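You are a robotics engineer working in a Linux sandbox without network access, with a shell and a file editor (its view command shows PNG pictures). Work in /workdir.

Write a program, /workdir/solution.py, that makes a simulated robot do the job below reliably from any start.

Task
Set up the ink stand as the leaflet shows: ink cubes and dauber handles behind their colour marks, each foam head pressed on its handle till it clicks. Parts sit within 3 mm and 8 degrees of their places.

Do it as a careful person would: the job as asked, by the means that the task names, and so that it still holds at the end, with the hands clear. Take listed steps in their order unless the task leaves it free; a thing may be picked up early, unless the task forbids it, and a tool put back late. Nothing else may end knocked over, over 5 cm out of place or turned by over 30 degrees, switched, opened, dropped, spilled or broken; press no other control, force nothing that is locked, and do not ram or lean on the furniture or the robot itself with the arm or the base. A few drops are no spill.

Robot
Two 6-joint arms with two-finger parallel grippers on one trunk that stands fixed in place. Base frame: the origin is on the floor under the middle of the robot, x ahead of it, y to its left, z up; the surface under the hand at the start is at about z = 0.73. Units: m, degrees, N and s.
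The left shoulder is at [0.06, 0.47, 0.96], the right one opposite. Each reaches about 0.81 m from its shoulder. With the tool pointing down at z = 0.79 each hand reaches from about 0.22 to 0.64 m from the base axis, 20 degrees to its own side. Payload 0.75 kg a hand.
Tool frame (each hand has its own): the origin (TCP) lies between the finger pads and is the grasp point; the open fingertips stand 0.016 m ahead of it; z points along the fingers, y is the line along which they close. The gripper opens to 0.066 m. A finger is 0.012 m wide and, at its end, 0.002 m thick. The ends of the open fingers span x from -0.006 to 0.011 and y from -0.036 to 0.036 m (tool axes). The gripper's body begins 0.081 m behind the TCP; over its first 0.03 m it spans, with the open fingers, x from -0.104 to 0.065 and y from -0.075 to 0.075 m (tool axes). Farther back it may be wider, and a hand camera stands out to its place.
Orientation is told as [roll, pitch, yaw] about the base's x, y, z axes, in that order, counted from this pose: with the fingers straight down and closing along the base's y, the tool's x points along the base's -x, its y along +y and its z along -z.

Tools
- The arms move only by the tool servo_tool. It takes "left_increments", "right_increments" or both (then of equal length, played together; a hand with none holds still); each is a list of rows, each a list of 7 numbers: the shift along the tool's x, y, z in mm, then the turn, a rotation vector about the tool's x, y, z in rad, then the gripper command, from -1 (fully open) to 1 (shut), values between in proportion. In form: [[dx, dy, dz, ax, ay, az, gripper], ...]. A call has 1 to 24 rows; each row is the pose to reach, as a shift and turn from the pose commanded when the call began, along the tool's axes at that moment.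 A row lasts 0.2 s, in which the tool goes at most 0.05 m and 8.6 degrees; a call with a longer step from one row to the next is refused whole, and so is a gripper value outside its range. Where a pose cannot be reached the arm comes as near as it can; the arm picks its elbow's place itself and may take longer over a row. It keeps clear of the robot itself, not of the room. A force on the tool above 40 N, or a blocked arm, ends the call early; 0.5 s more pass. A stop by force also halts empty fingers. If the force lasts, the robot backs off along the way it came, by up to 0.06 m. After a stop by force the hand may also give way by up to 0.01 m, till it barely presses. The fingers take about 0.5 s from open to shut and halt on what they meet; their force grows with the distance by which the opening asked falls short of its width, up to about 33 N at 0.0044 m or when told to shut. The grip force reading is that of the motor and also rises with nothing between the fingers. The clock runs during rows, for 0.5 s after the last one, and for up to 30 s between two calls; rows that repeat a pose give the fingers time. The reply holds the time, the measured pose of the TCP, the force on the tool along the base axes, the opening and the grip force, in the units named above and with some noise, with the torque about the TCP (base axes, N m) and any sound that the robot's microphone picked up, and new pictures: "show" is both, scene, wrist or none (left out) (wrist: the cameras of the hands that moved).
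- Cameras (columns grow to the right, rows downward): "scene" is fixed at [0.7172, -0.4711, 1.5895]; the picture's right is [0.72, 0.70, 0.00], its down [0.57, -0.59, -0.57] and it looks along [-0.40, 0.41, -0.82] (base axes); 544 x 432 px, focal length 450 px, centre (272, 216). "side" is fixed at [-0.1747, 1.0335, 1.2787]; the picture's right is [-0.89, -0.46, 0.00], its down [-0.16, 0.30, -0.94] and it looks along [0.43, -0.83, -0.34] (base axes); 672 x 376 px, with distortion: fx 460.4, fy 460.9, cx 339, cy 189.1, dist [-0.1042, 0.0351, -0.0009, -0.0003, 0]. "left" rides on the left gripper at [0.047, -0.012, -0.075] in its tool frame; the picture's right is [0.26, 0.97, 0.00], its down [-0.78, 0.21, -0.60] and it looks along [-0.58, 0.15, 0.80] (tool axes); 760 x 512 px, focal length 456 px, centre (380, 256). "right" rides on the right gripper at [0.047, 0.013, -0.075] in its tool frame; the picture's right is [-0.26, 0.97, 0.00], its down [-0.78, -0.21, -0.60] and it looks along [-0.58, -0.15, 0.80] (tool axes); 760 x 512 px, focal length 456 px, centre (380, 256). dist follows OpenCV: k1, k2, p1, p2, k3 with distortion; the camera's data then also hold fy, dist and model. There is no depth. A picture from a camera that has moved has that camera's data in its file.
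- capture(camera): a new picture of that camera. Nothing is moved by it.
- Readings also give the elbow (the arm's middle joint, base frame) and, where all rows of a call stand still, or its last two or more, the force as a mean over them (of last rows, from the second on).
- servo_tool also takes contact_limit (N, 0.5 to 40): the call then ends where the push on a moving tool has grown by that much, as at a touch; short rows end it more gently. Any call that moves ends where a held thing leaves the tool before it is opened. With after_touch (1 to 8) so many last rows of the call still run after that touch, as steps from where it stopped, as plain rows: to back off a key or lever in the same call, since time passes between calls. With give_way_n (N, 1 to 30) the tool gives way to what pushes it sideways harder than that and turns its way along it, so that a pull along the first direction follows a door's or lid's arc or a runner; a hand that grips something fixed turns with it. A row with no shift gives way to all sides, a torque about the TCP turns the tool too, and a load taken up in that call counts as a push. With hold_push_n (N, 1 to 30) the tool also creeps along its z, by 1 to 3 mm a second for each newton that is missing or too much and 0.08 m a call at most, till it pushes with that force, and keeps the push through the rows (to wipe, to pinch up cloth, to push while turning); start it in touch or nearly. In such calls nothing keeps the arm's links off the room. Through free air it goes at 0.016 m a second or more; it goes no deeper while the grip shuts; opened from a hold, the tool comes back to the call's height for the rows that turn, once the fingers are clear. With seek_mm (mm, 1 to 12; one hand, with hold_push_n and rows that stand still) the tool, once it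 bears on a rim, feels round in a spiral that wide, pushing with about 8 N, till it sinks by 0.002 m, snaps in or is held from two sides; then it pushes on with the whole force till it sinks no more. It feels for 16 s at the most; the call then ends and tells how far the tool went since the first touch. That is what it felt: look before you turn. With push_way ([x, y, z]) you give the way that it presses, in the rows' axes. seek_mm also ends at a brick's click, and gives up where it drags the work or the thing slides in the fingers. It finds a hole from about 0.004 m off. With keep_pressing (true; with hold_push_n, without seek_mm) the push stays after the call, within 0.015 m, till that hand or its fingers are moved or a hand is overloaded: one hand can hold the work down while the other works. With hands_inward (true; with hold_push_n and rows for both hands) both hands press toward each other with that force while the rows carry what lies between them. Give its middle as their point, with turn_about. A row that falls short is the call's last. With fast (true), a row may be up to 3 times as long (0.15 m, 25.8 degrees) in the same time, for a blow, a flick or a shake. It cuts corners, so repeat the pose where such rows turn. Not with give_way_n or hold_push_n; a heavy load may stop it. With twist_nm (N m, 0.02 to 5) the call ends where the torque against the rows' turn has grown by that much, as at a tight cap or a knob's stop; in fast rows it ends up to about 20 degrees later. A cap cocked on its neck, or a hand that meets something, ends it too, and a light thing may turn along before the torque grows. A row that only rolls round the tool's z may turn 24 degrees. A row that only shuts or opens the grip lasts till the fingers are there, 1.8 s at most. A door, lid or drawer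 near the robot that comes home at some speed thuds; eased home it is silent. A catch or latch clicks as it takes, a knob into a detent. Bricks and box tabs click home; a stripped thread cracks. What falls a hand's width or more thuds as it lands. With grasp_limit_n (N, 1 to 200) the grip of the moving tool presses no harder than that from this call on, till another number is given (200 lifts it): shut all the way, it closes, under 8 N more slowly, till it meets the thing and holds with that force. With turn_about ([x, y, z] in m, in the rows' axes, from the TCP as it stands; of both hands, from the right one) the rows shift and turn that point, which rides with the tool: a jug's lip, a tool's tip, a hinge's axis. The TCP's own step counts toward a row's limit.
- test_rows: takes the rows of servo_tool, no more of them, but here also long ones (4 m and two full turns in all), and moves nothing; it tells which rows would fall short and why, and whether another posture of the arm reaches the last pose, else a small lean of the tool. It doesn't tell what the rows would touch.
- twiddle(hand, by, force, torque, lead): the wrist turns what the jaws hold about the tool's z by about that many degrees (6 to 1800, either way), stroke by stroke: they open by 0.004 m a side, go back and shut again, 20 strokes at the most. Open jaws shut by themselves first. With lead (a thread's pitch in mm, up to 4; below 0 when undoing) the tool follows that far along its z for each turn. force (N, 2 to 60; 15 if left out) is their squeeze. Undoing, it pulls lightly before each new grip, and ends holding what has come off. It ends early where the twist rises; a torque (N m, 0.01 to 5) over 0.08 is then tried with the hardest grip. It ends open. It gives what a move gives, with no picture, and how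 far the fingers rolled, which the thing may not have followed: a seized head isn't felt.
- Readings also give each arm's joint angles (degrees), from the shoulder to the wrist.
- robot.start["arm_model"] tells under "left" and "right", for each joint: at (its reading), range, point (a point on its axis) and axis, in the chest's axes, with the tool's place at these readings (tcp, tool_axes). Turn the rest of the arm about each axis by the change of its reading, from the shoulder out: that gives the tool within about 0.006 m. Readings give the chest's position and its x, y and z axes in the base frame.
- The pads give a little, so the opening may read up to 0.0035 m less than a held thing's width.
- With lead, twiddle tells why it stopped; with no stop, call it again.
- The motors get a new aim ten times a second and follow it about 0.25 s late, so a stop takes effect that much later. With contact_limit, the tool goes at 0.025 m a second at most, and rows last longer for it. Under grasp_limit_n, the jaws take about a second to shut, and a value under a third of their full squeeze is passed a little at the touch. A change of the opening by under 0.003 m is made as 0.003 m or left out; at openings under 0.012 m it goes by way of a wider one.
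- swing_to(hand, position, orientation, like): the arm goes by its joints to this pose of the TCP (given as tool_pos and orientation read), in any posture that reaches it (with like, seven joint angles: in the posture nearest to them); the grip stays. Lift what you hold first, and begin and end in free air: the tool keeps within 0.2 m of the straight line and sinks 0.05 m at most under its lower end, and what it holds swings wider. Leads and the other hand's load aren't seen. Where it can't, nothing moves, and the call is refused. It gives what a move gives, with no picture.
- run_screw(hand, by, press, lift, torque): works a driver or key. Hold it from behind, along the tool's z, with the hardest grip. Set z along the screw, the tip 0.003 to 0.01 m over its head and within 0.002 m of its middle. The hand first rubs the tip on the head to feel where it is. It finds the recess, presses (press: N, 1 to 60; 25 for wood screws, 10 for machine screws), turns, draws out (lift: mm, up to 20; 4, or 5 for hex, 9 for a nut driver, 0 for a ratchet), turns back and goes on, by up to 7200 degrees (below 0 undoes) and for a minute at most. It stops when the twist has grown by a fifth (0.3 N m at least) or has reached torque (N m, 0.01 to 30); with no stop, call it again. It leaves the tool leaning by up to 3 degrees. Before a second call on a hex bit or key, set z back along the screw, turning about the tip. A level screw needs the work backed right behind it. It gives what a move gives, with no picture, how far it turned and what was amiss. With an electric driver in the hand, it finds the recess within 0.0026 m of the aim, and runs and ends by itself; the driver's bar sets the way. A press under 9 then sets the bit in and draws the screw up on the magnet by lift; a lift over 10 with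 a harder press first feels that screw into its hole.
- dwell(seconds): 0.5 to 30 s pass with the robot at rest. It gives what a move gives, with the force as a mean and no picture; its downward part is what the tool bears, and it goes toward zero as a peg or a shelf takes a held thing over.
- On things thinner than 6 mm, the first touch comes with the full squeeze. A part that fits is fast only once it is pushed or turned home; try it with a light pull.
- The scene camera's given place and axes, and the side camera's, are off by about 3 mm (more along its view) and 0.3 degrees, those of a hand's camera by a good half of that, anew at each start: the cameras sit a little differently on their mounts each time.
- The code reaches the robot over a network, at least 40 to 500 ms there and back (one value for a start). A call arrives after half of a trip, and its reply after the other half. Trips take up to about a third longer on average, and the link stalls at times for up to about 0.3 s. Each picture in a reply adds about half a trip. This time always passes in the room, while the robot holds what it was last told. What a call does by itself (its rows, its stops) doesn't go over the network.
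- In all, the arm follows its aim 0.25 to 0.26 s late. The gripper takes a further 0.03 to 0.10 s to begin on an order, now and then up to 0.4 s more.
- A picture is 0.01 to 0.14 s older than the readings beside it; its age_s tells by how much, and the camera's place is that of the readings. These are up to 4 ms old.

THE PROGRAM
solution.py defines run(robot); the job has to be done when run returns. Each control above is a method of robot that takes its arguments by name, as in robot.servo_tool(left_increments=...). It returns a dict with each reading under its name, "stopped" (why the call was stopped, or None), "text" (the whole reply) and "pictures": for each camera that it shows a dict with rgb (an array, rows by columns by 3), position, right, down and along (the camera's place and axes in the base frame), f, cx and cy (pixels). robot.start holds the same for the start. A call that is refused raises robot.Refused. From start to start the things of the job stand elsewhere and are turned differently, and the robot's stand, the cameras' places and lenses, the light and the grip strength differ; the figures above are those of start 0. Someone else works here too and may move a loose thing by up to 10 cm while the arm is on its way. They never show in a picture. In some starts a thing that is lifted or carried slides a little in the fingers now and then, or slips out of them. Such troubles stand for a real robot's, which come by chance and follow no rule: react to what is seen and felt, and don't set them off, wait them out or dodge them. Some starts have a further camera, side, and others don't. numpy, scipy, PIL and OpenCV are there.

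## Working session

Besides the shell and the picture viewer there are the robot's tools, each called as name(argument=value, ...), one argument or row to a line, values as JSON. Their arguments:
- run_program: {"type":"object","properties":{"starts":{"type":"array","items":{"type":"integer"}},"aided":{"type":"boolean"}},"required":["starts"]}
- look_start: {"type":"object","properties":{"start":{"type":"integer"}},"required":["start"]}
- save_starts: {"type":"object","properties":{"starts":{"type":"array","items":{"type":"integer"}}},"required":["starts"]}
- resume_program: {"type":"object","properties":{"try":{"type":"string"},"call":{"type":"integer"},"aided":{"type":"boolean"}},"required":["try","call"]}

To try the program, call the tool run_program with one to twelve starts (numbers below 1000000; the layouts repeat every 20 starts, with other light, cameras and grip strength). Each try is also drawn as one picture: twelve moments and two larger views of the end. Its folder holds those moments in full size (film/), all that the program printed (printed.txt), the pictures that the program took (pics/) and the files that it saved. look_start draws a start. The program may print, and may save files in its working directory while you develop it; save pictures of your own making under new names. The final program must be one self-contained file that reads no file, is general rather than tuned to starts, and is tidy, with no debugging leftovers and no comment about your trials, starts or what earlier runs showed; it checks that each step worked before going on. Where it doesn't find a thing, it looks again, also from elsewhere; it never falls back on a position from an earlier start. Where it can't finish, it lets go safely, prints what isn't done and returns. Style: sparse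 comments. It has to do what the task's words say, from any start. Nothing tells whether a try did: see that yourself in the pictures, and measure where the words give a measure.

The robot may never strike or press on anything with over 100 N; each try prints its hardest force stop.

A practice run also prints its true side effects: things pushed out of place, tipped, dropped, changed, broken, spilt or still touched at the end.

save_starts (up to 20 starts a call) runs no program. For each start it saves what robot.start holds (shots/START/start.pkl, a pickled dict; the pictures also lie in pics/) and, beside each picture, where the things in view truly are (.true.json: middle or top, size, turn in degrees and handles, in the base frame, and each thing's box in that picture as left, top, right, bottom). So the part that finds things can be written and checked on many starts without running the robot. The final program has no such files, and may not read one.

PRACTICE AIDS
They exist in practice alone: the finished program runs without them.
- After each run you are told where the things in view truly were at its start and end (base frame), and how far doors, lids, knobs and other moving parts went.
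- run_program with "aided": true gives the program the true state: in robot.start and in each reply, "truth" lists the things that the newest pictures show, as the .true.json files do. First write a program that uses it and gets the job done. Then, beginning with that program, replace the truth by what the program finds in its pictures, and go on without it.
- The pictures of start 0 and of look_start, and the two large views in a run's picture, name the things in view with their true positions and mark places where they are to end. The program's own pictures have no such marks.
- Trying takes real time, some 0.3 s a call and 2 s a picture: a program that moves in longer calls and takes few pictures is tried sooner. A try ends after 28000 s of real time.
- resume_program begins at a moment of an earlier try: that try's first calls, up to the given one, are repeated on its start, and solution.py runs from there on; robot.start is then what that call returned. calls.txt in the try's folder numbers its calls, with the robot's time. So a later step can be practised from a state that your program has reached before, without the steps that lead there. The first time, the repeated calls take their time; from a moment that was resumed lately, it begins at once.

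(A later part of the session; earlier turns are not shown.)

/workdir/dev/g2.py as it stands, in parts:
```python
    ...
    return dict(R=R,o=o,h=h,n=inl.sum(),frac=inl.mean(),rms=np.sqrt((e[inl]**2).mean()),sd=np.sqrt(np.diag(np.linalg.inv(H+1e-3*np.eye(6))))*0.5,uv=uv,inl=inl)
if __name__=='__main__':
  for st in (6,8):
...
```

```bash
cd /workdir; mkdir -p src; cat > src/a_core.py <<'EOF'
import cv2
import numpy as np
from numpy.linalg import norm
from scipy import ndimage
from scipy.spatial.transform import Rotation

DEG = np.pi / 180
EX, EY, EZ = np.eye(3)
DOWN = np.diag([-1.0, 1.0, -1.0])
JOINTS = [0, 1, 3, 4, 5, 6]
GRID = 0.02
MAT_Z = 0.739


# ---------------------------------------------------------------- geometry

def rot(w):
    return cv2.Rodrigues(np.asarray(w, float))[0]


def log(R):
    return Rotation.from_matrix(R).as_rotvec()


def unit(v):
    return v / np.maximum(norm(v, axis=-1, keepdims=True), 1e-12)


def pose(p=(0, 0, 0), R=np.eye(3)):
    T = np.eye(4)
    T[:3, :3], T[:3, 3] = R, p
    return T


def flat_pose(x, y, z=0.0, yaw=0.0):
    return pose((x, y, z), rot(EZ * yaw))


def inv(T):
    return pose(-T[:3, :3].T @ T[:3, 3], T[:3, :3].T)


def apply(T, P):
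    return np.asarray(P) @ T[:3, :3].T + T[:3, 3]


def shifted(T, d):
    return pose(T[:3, 3] + d, T[:3, :3])


def nudged(T, x):
    return pose(T[:3, 3] + x[:3], rot(x[3:]) @ T[:3, :3])


def diff(A, B):
    return np.r_[A[:3, 3] - B[:3, 3], log(A[:3, :3] @ B[:3, :3].T)]


def yaw_of(T):
    return np.arctan2(T[1, 0], T[0, 0])


def wrap(a, period=2 * np.pi):
    return (a + period / 2) % period - period / 2


def angle(a, b):
    return np.arccos(np.clip(unit(a) @ unit(b), -1, 1))


def turn_onto(a, b):
    return rot(unit(np.cross(a, b)) * angle(a, b))


def robust(e, scale):
    return 1 / (1 + (e / scale) ** 2) ** 2


class Chain:
    def __init__(self, start, side):
        model = start['arm_model'][side]
        chest = np.array([0, 0, start['chest position'][2]])
        self.at = np.radians(model['at'])[JOINTS]
        self.limits = np.radians(model['range'])[JOINTS]
        self.points = np.array(model['point'])[JOINTS] + chest
        self.axes = unit(np.array(model['axis'])[JOINTS])
        axes = Rotation.from_matrix(np.array(model['tool_axes']).T).as_matrix()
        self.tool = pose(np.array(model['tcp']) + chest, axes)
        self.shoulder = self.points[1]
        self.hand_length = norm(self.tool[:3, 3] - self.points[4])

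    def frames(self, q):
        R, t, axes, points = np.eye(3), np.zeros(3), np.empty((6, 3)), np.empty((6, 3))
        for i in range(6):
            axes[i], points[i] = R @ self.axes[i], R @ self.points[i] + t
            R = R @ rot(self.axes[i] * (q[i] - self.at[i]))
            t = points[i] - R @ self.points[i]
        return pose(t, R) @ self.tool, axes, points

    def fk(self, q):
        return self.frames(q)[0]

    def jacobian(self, q):
        T, axes, points = self.frames(q)
        return T, np.vstack([np.cross(axes, T[:3, 3] - points).T, axes.T])

    def ik(self, T, q):
        q = np.array(q, float)
        for _ in range(50):
            now, J = self.jacobian(q)
            e = diff(T, now)
            if np.abs(e).max() < 2e-6:
                return q
            step = np.linalg.solve(J.T @ J + 1e-6 * np.eye(6), J.T @ e)
            q += step * min(1, 0.35 / np.abs(step).max())
        return None


# ---------------------------------------------------------------- pictures

def camera_pose(pic):
    axes = np.array([pic['right'], pic['down'], pic['along']]).T
    return pose(pic['position'], Rotation.from_matrix(axes).as_matrix())


class View:
    """A picture with the pose T of its camera in the mat's frame (z = 0 on the mat)."""

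    def __init__(self, pic, T):
        self.rgb, self.T = np.ascontiguousarray(pic['rgb']), T
        self.f, self.centre = pic['f'], np.array([pic['cx'], pic['cy']]) - 0.5
        self.image = cv2.GaussianBlur(self.rgb.astype('f4'), (0, 0), 0.8)
        self.hidden = np.zeros(self.rgb.shape[:2], bool)

    @property
    def eye(self):
        return self.T[:3, 3]

    def local_rays(self, uv):
        return np.c_[(np.atleast_2d(uv) - self.centre) / self.f, np.ones(len(np.atleast_2d(uv)))]

    def project(self, P):
        C = (np.asarray(P) - self.eye) @ self.T[:3, :3]
        return C[..., :2] / np.maximum(C[..., 2:], 1e-3) * self.f + self.centre

    def on_plane(self, uv, z):
        d = self.local_rays(uv) @ self.T[:3, :3].T
        return self.eye + d * (z - self.eye[2]) / np.minimum(d[:, 2:], -1e-3)

    def sample(self, uv, image=None):
        image = self.image if image is None else image
        uv = np.asarray(uv, 'f4')
        flat = uv.reshape(-1, 1, 2) if uv.ndim < 3 else uv
        out = cv2.remap(image, flat, None, cv2.INTER_LINEAR, borderMode=cv2.BORDER_REPLICATE)
        return out.reshape(uv.shape[:-1] + image.shape[2:])

    def sees(self, uv, margin=4):
        h, w = self.hidden.shape
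        u, v = uv[..., 0], uv[..., 1]
        inside = (u > margin) & (u < w - 1 - margin) & (v > margin) & (v < h - 1 - margin)
        return inside & ~self.hidden[np.clip(v + 0.5, 0, h - 1).astype(int),
                                     np.clip(u + 0.5, 0, w - 1).astype(int)]


def grid_ridges(view):
    """Points and normals of the thin bright lines on the grey mat."""
    G = cv2.GaussianBlur(np.log(view.rgb.astype('f4').mean(2) + 10), (0, 0), 1.2)
    gx, gy = (cv2.Sobel(G, cv2.CV_32F, *o) / 8 for o in ((1, 0), (0, 1)))
    xx, xy, yy = (cv2.Sobel(G, cv2.CV_32F, *o) / 4 for o in ((2, 0), (1, 1), (0, 2)))
    low = (xx + yy) / 2 - np.hypot((xx - yy) / 2, xy)
    w = np.maximum(-low, 0) * (xx + yy < 0)
    th = np.arctan2(cv2.GaussianBlur(-2 * xy * w, (0, 0), 2.5),
                    cv2.GaussianBlur((yy - xx) * w, (0, 0), 2.5)) / 2
    nx, ny = np.cos(th), np.sin(th)
    bend = xx * nx * nx + 2 * xy * nx * ny + yy * ny * ny
    t = -(gx * nx + gy * ny) / np.minimum(bend, -1e-6)
    r, g, b = cv2.split(cv2.medianBlur(view.rgb, 7).astype('f4'))
    grey = (r < 1.3 * b) & (r > 0.62 * b) & (np.abs(2 * g / (r + b + 1) - 1) < 0.12) & (g > 35) & (g < 225)
    ok = cv2.erode((grey & ~view.hidden).astype('u1'), np.ones((5, 5), 'u1'), borderValue=0) > 0
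    ok &= (bend < -0.005) & (bend < 0.8 * low) & (np.abs(t * nx) < 0.55) & (np.abs(t * ny) < 0.55)
    v, u = np.nonzero(ok)
    n = np.c_[nx[ok], ny[ok]]
    uv = np.c_[u, v] + t[ok][:, None] * n
    if len(uv) == 0:
        return uv, n
    keep = np.linspace(0, len(uv) - 1, min(len(uv), 30000)).astype(int)
    uv, n = uv[keep], n[keep]
    before, at, after = (view.sample(uv + k * n, G) for k in (-4, 0, 4))
    lo, hi = at - np.maximum(before, after), at - np.minimum(before, after)
    keep = (lo > 0.018) & (lo > 0.4 * hi)
    return uv[keep], n[keep]


def line_planes(view, uv, n):
    return unit(np.cross(view.local_rays(uv), np.c_[-n[:, 1], n[:, 0], np.zeros(len(n))]))


def refine_on_grid(view, uv, n, T, prior, info, scales):
    """Camera pose that puts the ridge points on grid lines: (pose, information, share, count)."""
    rays, planes = view.local_rays(uv), line_planes(view, uv, n)
    M = planes @ T[:3, :3].T
    across = (np.abs(M[:, 1]) >= np.abs(M[:, 0])).astype(int)
    keep = (np.abs(M[:, :2]).min(1) < 0.09) & ((rays @ T[2, :3]) < -0.3)
    rays, across = rays[keep], across[keep]
    if len(rays) < 60:
        return None
    i, E = np.arange(len(rays)), np.eye(3)[across]
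    for scale in scales:
        d = rays @ T[:3, :3].T
        s = (d[:, :2] / -d[:, 2:])[i, across]
        slope = (E + s[:, None] * EZ) / -d[:, 2:]
        pixel = T[2, 3] * norm((slope @ T[:3, :3])[:, :2], axis=1) / view.f
        e = wrap(T[:2, 3][across] + T[2, 3] * s, GRID) / pixel
        J = np.c_[E + s[:, None] * EZ, T[2, 3] * np.cross(d, slope)] / pixel[:, None]
        Jw = J * robust(e, scale)[:, None] * 0.5
        T = nudged(T, np.linalg.solve(Jw.T @ J + info, info @ diff(prior, T) - Jw.T @ e))
    return T, Jw.T @ J, np.mean(np.abs(e) < 1), np.sum(np.abs(e) < 1)


def search_grid(view, uv, n, T):
    """Lock onto the grid from a pose that may be off by several degrees."""
    if len(uv) < 400:
        return None
    planes, R = line_planes(view, uv, n), T[:3, :3]
    line = np.cross(planes @ R.T, EZ)
    R = rot(-EZ * np.angle(np.exp(4j * np.arctan2(line[:, 1], line[:, 0])).sum()) / 4) @ R
    for scale in (0.15, 0.1, 0.07, 0.05, 0.035, 0.035, 0.025, 0.025):
        M = planes @ R.T
        E = np.eye(3)[(np.abs(M[:, 1]) < np.abs(M[:, 0])).astype(int)]
        e, J = (M * E).sum(1), np.cross(M, E)
        Jw = J * robust(e, scale)[:, None]
        R = rot(-np.linalg.solve(Jw.T @ J + 0.1 * np.eye(3), Jw.T @ e)) @ R
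    keep = np.nonzero((np.abs(e) < 0.08) & (view.local_rays(uv) @ R[2] < -0.3))[0]
    if len(keep) < 300:
        return None
    keep = keep[np.linspace(0, len(keep) - 1, 700).astype(int)]
    rays, across = view.local_rays(uv[keep]), E[keep, 0].astype(int)
    heights = T[2, 3] + np.arange(-0.024, 0.025, 0.002)
    best = (0, None)
    for a in np.arange(-3, 3.1, 0.5) * DEG:
        for b in np.arange(-3, 3.1, 0.5) * DEG:
            Q = rot((a, b, 0)) @ R
            d = rays @ Q.T
            s = (d[:, :2] / -d[:, 2:])[np.arange(len(d)), across]
            sums = np.exp(2j * np.pi / GRID * heights[:, None] * s) @ np.eye(2)[across]
            k = np.abs(sums).sum(1).argmax()
            if np.abs(sums[k]).sum() > best[0]:
                xy = T[:2, 3] + wrap(-np.angle(sums[k]) / (2 * np.pi) * GRID - T[:2, 3], GRID)
                best = np.abs(sums[k]).sum(), pose((*xy, heights[k]), Q)
    return refine_on_grid(view, uv, n, best[1], best[1], np.eye(6), (3, 2, 1.5, 1, 0.7, 0.5, 0.5))


class Calibration:
    """True tool and camera poses in the mat's frame from the joint readings.

    x: joint offsets (6), shift and turn of the arm's foot (6), of the camera's mount (6)."""
    PRIOR = np.r_[np.array([0.01, 0.7, 0.7, 4, 2.5, 4]) * DEG, 0.05, 0.05, 0.008, 0.3 * DEG, 0.3 * DEG,
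                  10 * DEG, [0.002] * 3, [0.2 * DEG] * 3]
    PLAY = np.diag(np.r_[[0.0007] * 3, [0.17 * DEG] * 3] ** 2)

    def __init__(self, chain, mount):
        self.chain, self.nominal_mount = chain, mount
        self.x, self.P = np.zeros(18), np.diag(self.PRIOR ** 2)
        self.count = 0

    def foot(self, x=None):
        x = self.x if x is None else x
        return pose(x[6:9] + self.chain.shoulder - EZ * MAT_Z, rot(x[9:12])) @ pose(-self.chain.shoulder)

    def mount(self, x=None):
        return nudged(self.nominal_mount, (self.x if x is None else x)[12:])

    def tool(self, q, x=None):
        x = self.x if x is None else x
        return self.foot(x) @ self.chain.fk(q + x[:6])

    def joints(self, T, near):
        q = self.chain.ik(inv(self.foot()) @ T, near + self.x[:6])
        return None if q is None else q - self.x[:6]

    def camera(self, q, x=None):
        x = self.x if x is None else x
        T = self.tool(q, x) @ self.mount(x)
        return T, np.array([diff(self.tool(q, y) @ self.mount(y), T) for y in x + 1e-5 * np.eye(18)]).T / 1e-5

    def learn(self, q, seen, info):
        x, noise = self.x, self.PLAY + np.linalg.inv(info + np.eye(6))
        for _ in range(3 if self.count < 6 else 1):
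            T, H = self.camera(q, x)
            K = self.P @ H.T @ np.linalg.inv(H @ self.P @ H.T + noise)
            x = self.x + K @ (diff(seen, T) + H @ (x - self.x))
        self.x, self.P = x, self.P - K @ H @ self.P
        self.count += 1

    def locate(self, view, q):
        """Set the view's pose and its uncertainty from the readings and the mat's grid."""
        T, H = self.camera(q)
        spread = H @ self.P @ H.T + self.PLAY
        info = np.linalg.inv(spread)
        view.T, view.info, view.locked = T, info, False
        uv, n = grid_ridges(view)
        fit = None
        if self.count >= 2 and len(uv):
            fit = refine_on_grid(view, uv, n, T, T, info, (8, 6, 4, 3, 2, 1.5, 1, 0.7, 0.5, 0.5))
        if (fit is None or fit[2] < 0.8) and self.count < 8:
            fit = search_grid(view, uv, n, T)
        if fit is None or fit[2] < 0.7 or fit[3] < 150:
            return
        options = [shifted(fit[0], (i * GRID, j * GRID, 0)) for i in (-1, 0, 1) for j in (-1, 0, 1)]
        misfits = [diff(o, T) @ info @ diff(o, T) for o in options]
        if min(misfits) < 150:
            view.T, view.info, view.locked = options[np.argmin(misfits)], info + fit[1], True
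            if fit[3] > 600 and min(misfits) < 60:
                self.learn(q, view.T, fit[1])
EOF
cat > dev/t1.py <<'EOF'
import pickle,sys,time
exec(open('src/a_core.py').read())
np.set_printoptions(precision=3, suppress=True, linewidth=200)
def tool_read(l,side): return pose(l[side+'_tool_pos'],Rotation.from_euler('xyz',l[side+'_orientation'],degrees=True).as_matrix()@DOWN)
for st in (6,8):
    L=pickle.load(open(f'runs/004_start{st}/log.pkl','rb')); V=[]
    for side in ('left','right'):
        ch=Chain(L[0],side); cal=Calibration(ch,inv(tool_read(L[0],side))@camera_pose(L[0]['pictures'][side]))
        for l in L[1:]:
            if l['side']!=side or not l.get('pictures'): continue
            q=ch.ik(tool_read(l,side),np.radians(l[side+'_joint angles'])[JOINTS])
            v=View(l['pictures'][side],None); T0=cal.camera(q)[0]; t=time.time()
            cal.locate(v,q); v.side=side; v.q=q
            d=diff(v.T,T0)
            print(side,v.locked,cal.count,d[:3]*1e3,d[3:]/DEG,round(time.time()-t,2))
            V.append(dict(pic=l['pictures'][side],T=v.T,side=side,locked=v.locked,q=q,mount=cal.mount()))
        print(cal.x[:6]/DEG,cal.x[6:9]*1e3,cal.x[9:12]/DEG,cal.x[12:15]*1e3,cal.x[15:]/DEG)
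    pickle.dump(V,open(f'dev/views{st}.pkl','wb'))
EOF
python3 dev/t1.py
```

```text
left True 1 [-10.595  -3.623  -4.61 ] [ 3.548 -1.001 -1.36 ] 0.41
left True 2 [-3.3    1.731 -0.172] [0.182 0.526 0.14 ] 0.25
left True 3 [-0.362  0.855 -0.026] [ 0.024 -0.001 -0.125] 0.09
left True 4 [-0.761 -0.396 -0.012] [-0.038  0.017  0.021] 0.09
left True 5 [ 0.559 -0.192  0.135] [ 0.04   0.115 -0.043] 0.09
left True 6 [-0.538  0.044 -0.636] [-0.005 -0.115 -0.009] 0.09
left True 7 [0.18  0.233 0.006] [-0.007  0.064 -0.037] 0.09
left True 8 [ 0.229 -0.44  -0.098] [ 0.095  0.04  -0.023] 0.09
left True 9 [-0.173 -0.232  0.07 ] [ 0.057 -0.001 -0.006] 0.09
left True 10 [ 0.218  0.02  -0.45 ] [ 0.062 -0.054 -0.058] 0.1
left True 11 [ 0.223 -1.132  0.292] [ 0.148 -0.014  0.027] 0.08
left True 12 [-0.257  0.002 -0.426] [-0.008 -0.017 -0.055] 0.08
left True 13 [-0.462 -1.193  0.216] [ 0.315 -0.133 -0.011] 0.09
left True 14 [ 0.01  -0.407 -0.213] [ 0.015  0.025 -0.01 ] 0.09
left True 15 [-0.278 -0.07   0.271] [ 0.004 -0.063  0.015] 0.08
left True 16 [ 0.154 -0.016 -0.337] [-0.011 -0.018 -0.017] 0.1
left True 17 [-0.109 -0.199  0.097] [ 0.037 -0.015  0.017] 0.09
left True 18 [ 0.161 -0.441  0.145] [ 0.085 -0.013  0.008] 0.09
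left True 19 [0.099 0.313 0.312] [-0.008  0.073 -0.119] 0.09
left True 20 [-0.219 -0.191  0.3  ] [ 0.041 -0.025 -0.038] 0.09
left True 21 [-0.466 -0.084 -0.11 ] [ 0.044 -0.075  0.042] 0.08
left True 22 [0.256 0.131 0.193] [-0.007  0.059 -0.103] 0.09
[ 0.    -0.247  0.35  -3.419  1.345  0.81 ] [-3.724 -2.462  0.106] [ 0.203  0.055 -1.101] [ 0.901 -2.023 -0.439] [ 0.169 -0.093  0.012]
right True 1 [-8.469  0.445  1.061] [-2.787 -4.192  5.727] 0.22
right True 2 [-3.762 -0.153 -0.542] [0.505 0.82  0.291] 0.22
right True 3 [-0.73  -1.096  0.17 ] [0.018 0.08  0.099] 0.09
right True 4 [ 0.404 -0.427  0.172] [-0.017  0.118  0.029] 0.1
right True 5 [ 0.271 -0.007 -0.065] [ 0.012  0.012 -0.054] 0.09
right True 6 [ 0.505  0.499 -0.066] [0.041 0.032 0.022] 0.1
right True 7 [ 0.182 -0.005 -0.166] [ 0.084 -0.065 -0.   ] 0.09
right True 8 [-0.156  0.103 -0.016] [-0.047 -0.035  0.034] 0.08
right True 9 [-0.14   0.345  0.242] [-0.104 -0.032  0.002] 0.09
right True 10 [ 0.189  0.068 -0.059] [ 0.004  0.064 -0.014] 0.09
right True 11 [-0.108  0.088 -0.02 ] [-0.09   0.033  0.024] 0.15
right True 12 [0.002 0.006 0.061] [ 0.033  0.045 -0.013] 0.1
right True 13 [-0.045 -0.133 -0.084] [ 0.02  -0.025  0.02 ] 0.08
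right True 14 [-0.085 -0.26   0.286] [-0.071  0.011  0.042] 0.08
right True 15 [-0.004 -0.002 -0.175] [ 0.039 -0.003 -0.071] 0.08
right True 16 [-0.06   0.224  0.085] [-0.081  0.017 -0.048] 0.08
right True 17 [-0.61  -0.159 -0.059] [-0.009 -0.061  0.03 ] 0.07
right True 18 [ 0.053 -0.219  0.025] [ 0.042 -0.005  0.024] 0.08
right True 19 [-0.242  0.093 -0.053] [-0.054 -0.005 -0.066] 0.08
right True 20 [ 0.233 -0.321 -0.788] [ 0.044 -0.088  0.049] 0.08
right True 21 [-0.489  0.396  0.207] [-0.118 -0.092 -0.046] 0.07
right True 22 [-0.89   0.093 -0.168] [-0.016 -0.158 -0.018] 0.08
[ 0.    -0.266  0.274 -3.273 -0.713 -4.483] [-10.937   2.447  -0.329] [-0.049  0.079  1.058] [-0.886 -0.803 -1.675] [ 0.076 -0.036 -0.007]
left True 1 [-0.487  2.063 -0.856] [ 2.37  -0.716 -1.867] 0.23
left True 2 [ 1.194 -3.584  0.402] [ 0.005  0.387 -0.041] 0.23
left True 3 [-0.283 -0.279 -0.435] [ 0.164 -0.061  0.041] 0.1
left True 4 [0.087 0.458 0.257] [ 0.065  0.03  -0.023] 0.11
left True 5 [-0.363 -0.225 -0.103] [ 0.083 -0.049 -0.027] 0.1
left True 6 [-1.021 -0.169 -0.421] [0.112 0.063 0.04 ] 0.09
left True 7 [ 0.791 -0.185 -0.022] [-0.096 -0.062 -0.018] 0.09
left True 8 [-0.376  0.334 -0.207] [0.061 0.028 0.035] 0.09
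left True 9 [-0.42  -0.104 -0.009] [ 0.055  0.096 -0.06 ] 0.09
left True 10 [-0.021 -0.203 -0.434] [0.041 0.004 0.02 ] 0.09
left True 11 [-0.468 -0.09  -0.105] [-0.    -0.084 -0.078] 0.09
left True 12 [0.239 0.185 0.088] [-0.025  0.086  0.025] 0.09
left True 13 [ 0.386 -1.199 -0.26 ] [ 0.233  0.021 -0.023] 0.09
left True 14 [-0.04  -0.241  0.147] [ 0.012  0.03  -0.005] 0.1
left True 15 [ 0.244 -0.807 -0.177] [0.172 0.092 0.038] 0.1
left True 16 [ 0.524 -0.081 -0.467] [-0.1   -0.034 -0.057] 0.11
left True 17 [-0.138  0.179 -0.075] [0.014 0.016 0.015] 0.1
left True 18 [-0.155  0.036  0.166] [ 0.007  0.062 -0.037] 0.11
left True 19 [ 0.126 -0.49  -0.104] [ 0.123  0.042 -0.011] 0.1
left True 20 [-0.727 -1.091 -0.368] [ 0.208 -0.144  0.006] 0.1
left True 21 [-0.275  0.029  0.394] [ 0.001 -0.035  0.068] 0.09
left True 22 [ 0.16  -0.243  0.271] [0.033 0.045 0.042] 0.11
[ 0.    -0.23   0.209 -2.145  1.037 -0.528] [ 4.508 -3.039  0.139] [ 0.227  0.052 -0.563] [ 0.326  2.113 -2.872] [-0.206 -0.114 -0.015]
right True 1 [13.119  4.04  -0.271] [-2.068 -4.402  2.406] 0.22
right True 2 [2.013 2.176 1.179] [-0.3   -0.605 -0.093] 0.23
right True 3 [-1.09   0.089 -0.043] [0.203 0.206 0.104] 0.1
right True 4 [ 0.808  1.077 -0.148] [0.174 0.036 0.011] 0.11
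right True 5 [-0.077  0.126 -0.023] [-0.052  0.009  0.026] 0.17
right True 6 [ 1.242 -0.44   0.352] [-0.063 -0.018 -0.044] 0.19
right True 7 [0.281 0.019 0.322] [ 0.106 -0.073  0.002] 0.13
right True 8 [-0.07   0.244  0.222] [ 0.107  0.037 -0.054] 0.09
right True 9 [0.226 0.204 0.731] [-0.026  0.022  0.153] 0.09
right True 10 [ 0.301 -0.1    0.285] [0.092 0.012 0.019] 0.09
right True 11 [-0.017  0.586 -0.279] [-0.032 -0.065 -0.064] 0.09
right True 12 [0.22  0.271 0.116] [-0.074 -0.002 -0.03 ] 0.1
right True 13 [ 0.083 -0.162 -0.304] [-0.026 -0.045  0.094] 0.09
right True 14 [-0.12   0.008  0.185] [-0.029 -0.016  0.064] 0.09
right True 15 [-0.071 -0.268 -0.126] [-0.023 -0.044 -0.034] 0.09
right True 16 [0.164 0.021 0.133] [-0.071  0.018 -0.054] 0.09
right True 17 [-0.171  0.127  0.379] [ 0.065  0.02  -0.004] 0.08
right True 18 [ 0.298 -0.258  0.182] [ 0.073  0.015 -0.044] 0.1
right True 19 [-0.134 -0.258 -0.089] [ 0.049 -0.01  -0.005] 0.08
right True 20 [-0.044 -0.136  0.25 ] [-0.062 -0.005 -0.061] 0.08
right True 21 [-0.241  0.024 -0.279] [ 0.018 -0.072  0.059] 0.09
right True 22 [-0.452  0.396 -0.407] [-0.046 -0.005 -0.004] 0.09
[ 0.     0.043  0.073 -4.379 -1.522 -0.229] [15.114  2.958 -0.866] [-0.214 -0.228  1.416] [ 2.446  0.236 -3.273] [-0.039  0.181  0.002]
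```

```bash
cd /workdir; cat > dev/t2.py <<'EOF'
import pickle,sys,time
exec(open('src/a_core.py').read())
def load(st,side):
    V=[]
    for d in pickle.load(open(f'dev/views{st}.pkl','rb')):
        if d['side']==side:
            v=View(d['pic'],d['T']); V.append(v)
    m=np.max([v.rgb.max(2) for v in V],0); m=np.percentile([v.rgb.astype('f4').mean(2) for v in V],70,axis=0)<75
    m=cv2.dilate(m.astype('u1'),np.ones((7,7),'u1'))>0
    for v in V: v.hidden=m
    return V
def comp(V,x0,x1,y0,y1,z,res):
    X,Y=np.meshgrid(np.arange(x1,x0,-res),np.arange(y1,y0,-res),indexing='ij')
    P=np.stack([X,Y,np.full_like(X,z)],-1); S=[]
    for v in V:
        uv=v.project(P); s=v.sample(uv,v.rgb.astype('f4')); s[~v.sees(uv)]=np.nan; S.append(s)
    return np.nan_to_num(np.nanmean(S,0)).astype('u1')[:,:,::-1]
if __name__=='__main__':
    import warnings; warnings.simplefilter('ignore')
    V=load(8,'left')
    ims=[]
    for z in (0.010,0.012,0.014,0.016,0.018,0.020,0.022,0.024):
        im=comp(V,0.37,0.60,0.03,0.16,z,0.0003).copy(); cv2.putText(im,str(z),(5,25),0,0.8,(0,0,255),2); ims.append(im)
    cv2.imwrite('v/a.png',np.vstack([np.hstack(ims[:4]),np.hstack(ims[4:])]))
EOF
python3 dev/t2.py
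```

```text
(no output)
```

View /workdir/v/a.png

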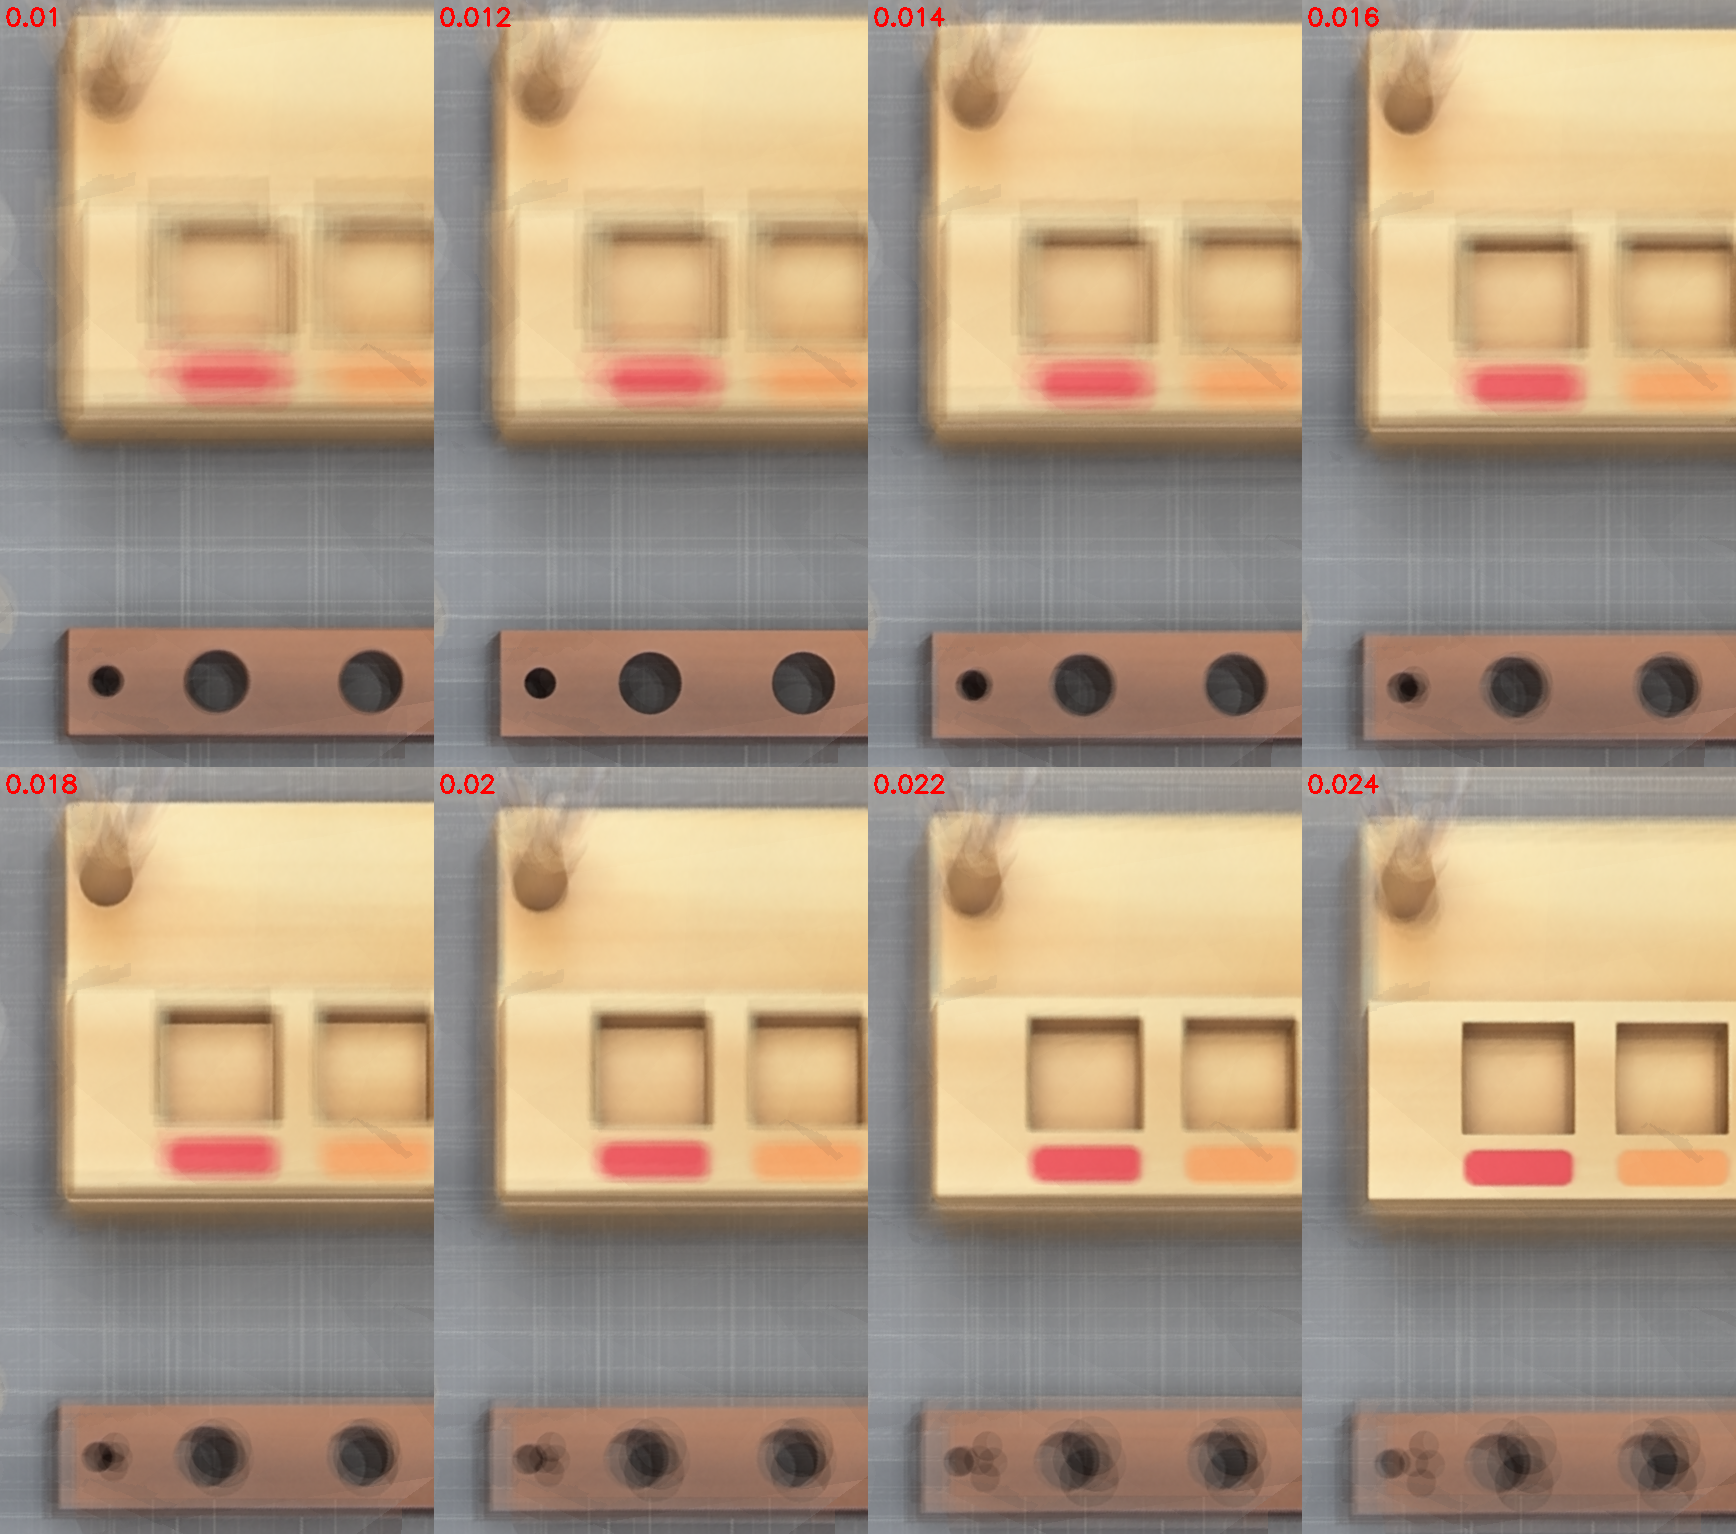

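```bash
cd /workdir; cat > dev/t3.py <<'EOF'
exec(open('dev/t2.py').read().split("if __name__")[0])
import warnings; warnings.simplefilter('ignore')
V=load(8,'left')
def sheet(name,cx,cy,zs,half=0.022,res=0.00015):
    ims=[]
    for z in zs:
        im=comp(V,cx-half,cx+half-1e-6,cy-half,cy+half-1e-6,z,res).copy(); cv2.putText(im,f'{z*1e3:.0f}',(5,25),0,0.8,(0,0,255),2); ims.append(im[:290,:290])
    return np.hstack(ims)
rows=[sheet('post',0.572,0.128,[0.030,0.033,0.036,0.039,0.045,0.050,0.053]),
sheet('cube',0.379,0.256,[0.0,0.008,0.010,0.012,0.021,0.023,0.025],0.022),
sheet('handle',0.482,0.188,[0.0,0.03,0.058,0.060,0.062,0.064,0.071]),
sheet('head',0.474,0.255,[0.0,0.006,0.008,0.010,0.012,0.014,0.016])]
cv2.imwrite('v/a.png',np.vstack(rows))
# vertical slices through objects
def slice_(v,c,half=0.022,z0=-0.005,z1=0.08,res=0.00015):
    d=unit((np.array([*c,0])-v.eye)*[1,1,0]); s=np.cross(EZ,d)
    Z,S=np.meshgrid(np.arange(z1,z0,-res),np.arange(half,-half,-res),indexing='ij')
    P=np.array([*c,0])+Z[...,None]*EZ+S[...,None]*s
    uv=v.project(P); return v.sample(uv,v.rgb)[:,:,::-1], v.sees(uv).mean(), np.degrees(np.arctan2(v.eye[2],norm(v.eye[:2]-c)))
rows=[]
for c in ((0.572,0.128),(0.579,0.256),(0.581,0.187)):
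    S=[slice_(v,c) for v in V]; S=sorted([s for s in S if s[1]>0.8],key=lambda s:s[2])[:7]
    print([round(s[2]) for s in S])
    rows.append(np.hstack([s[0] for s in S]+[S[0][0]*0]*(7-len(S))))
cv2.imwrite('v/b.png',np.vstack(rows))
EOF
python3 dev/t3.py
```

```text
[30, 37, 42, 44, 46, 54, 57]
[27, 40, 43, 43, 44, 50, 51]
[29, 44, 45, 45, 49, 56, 58]
```

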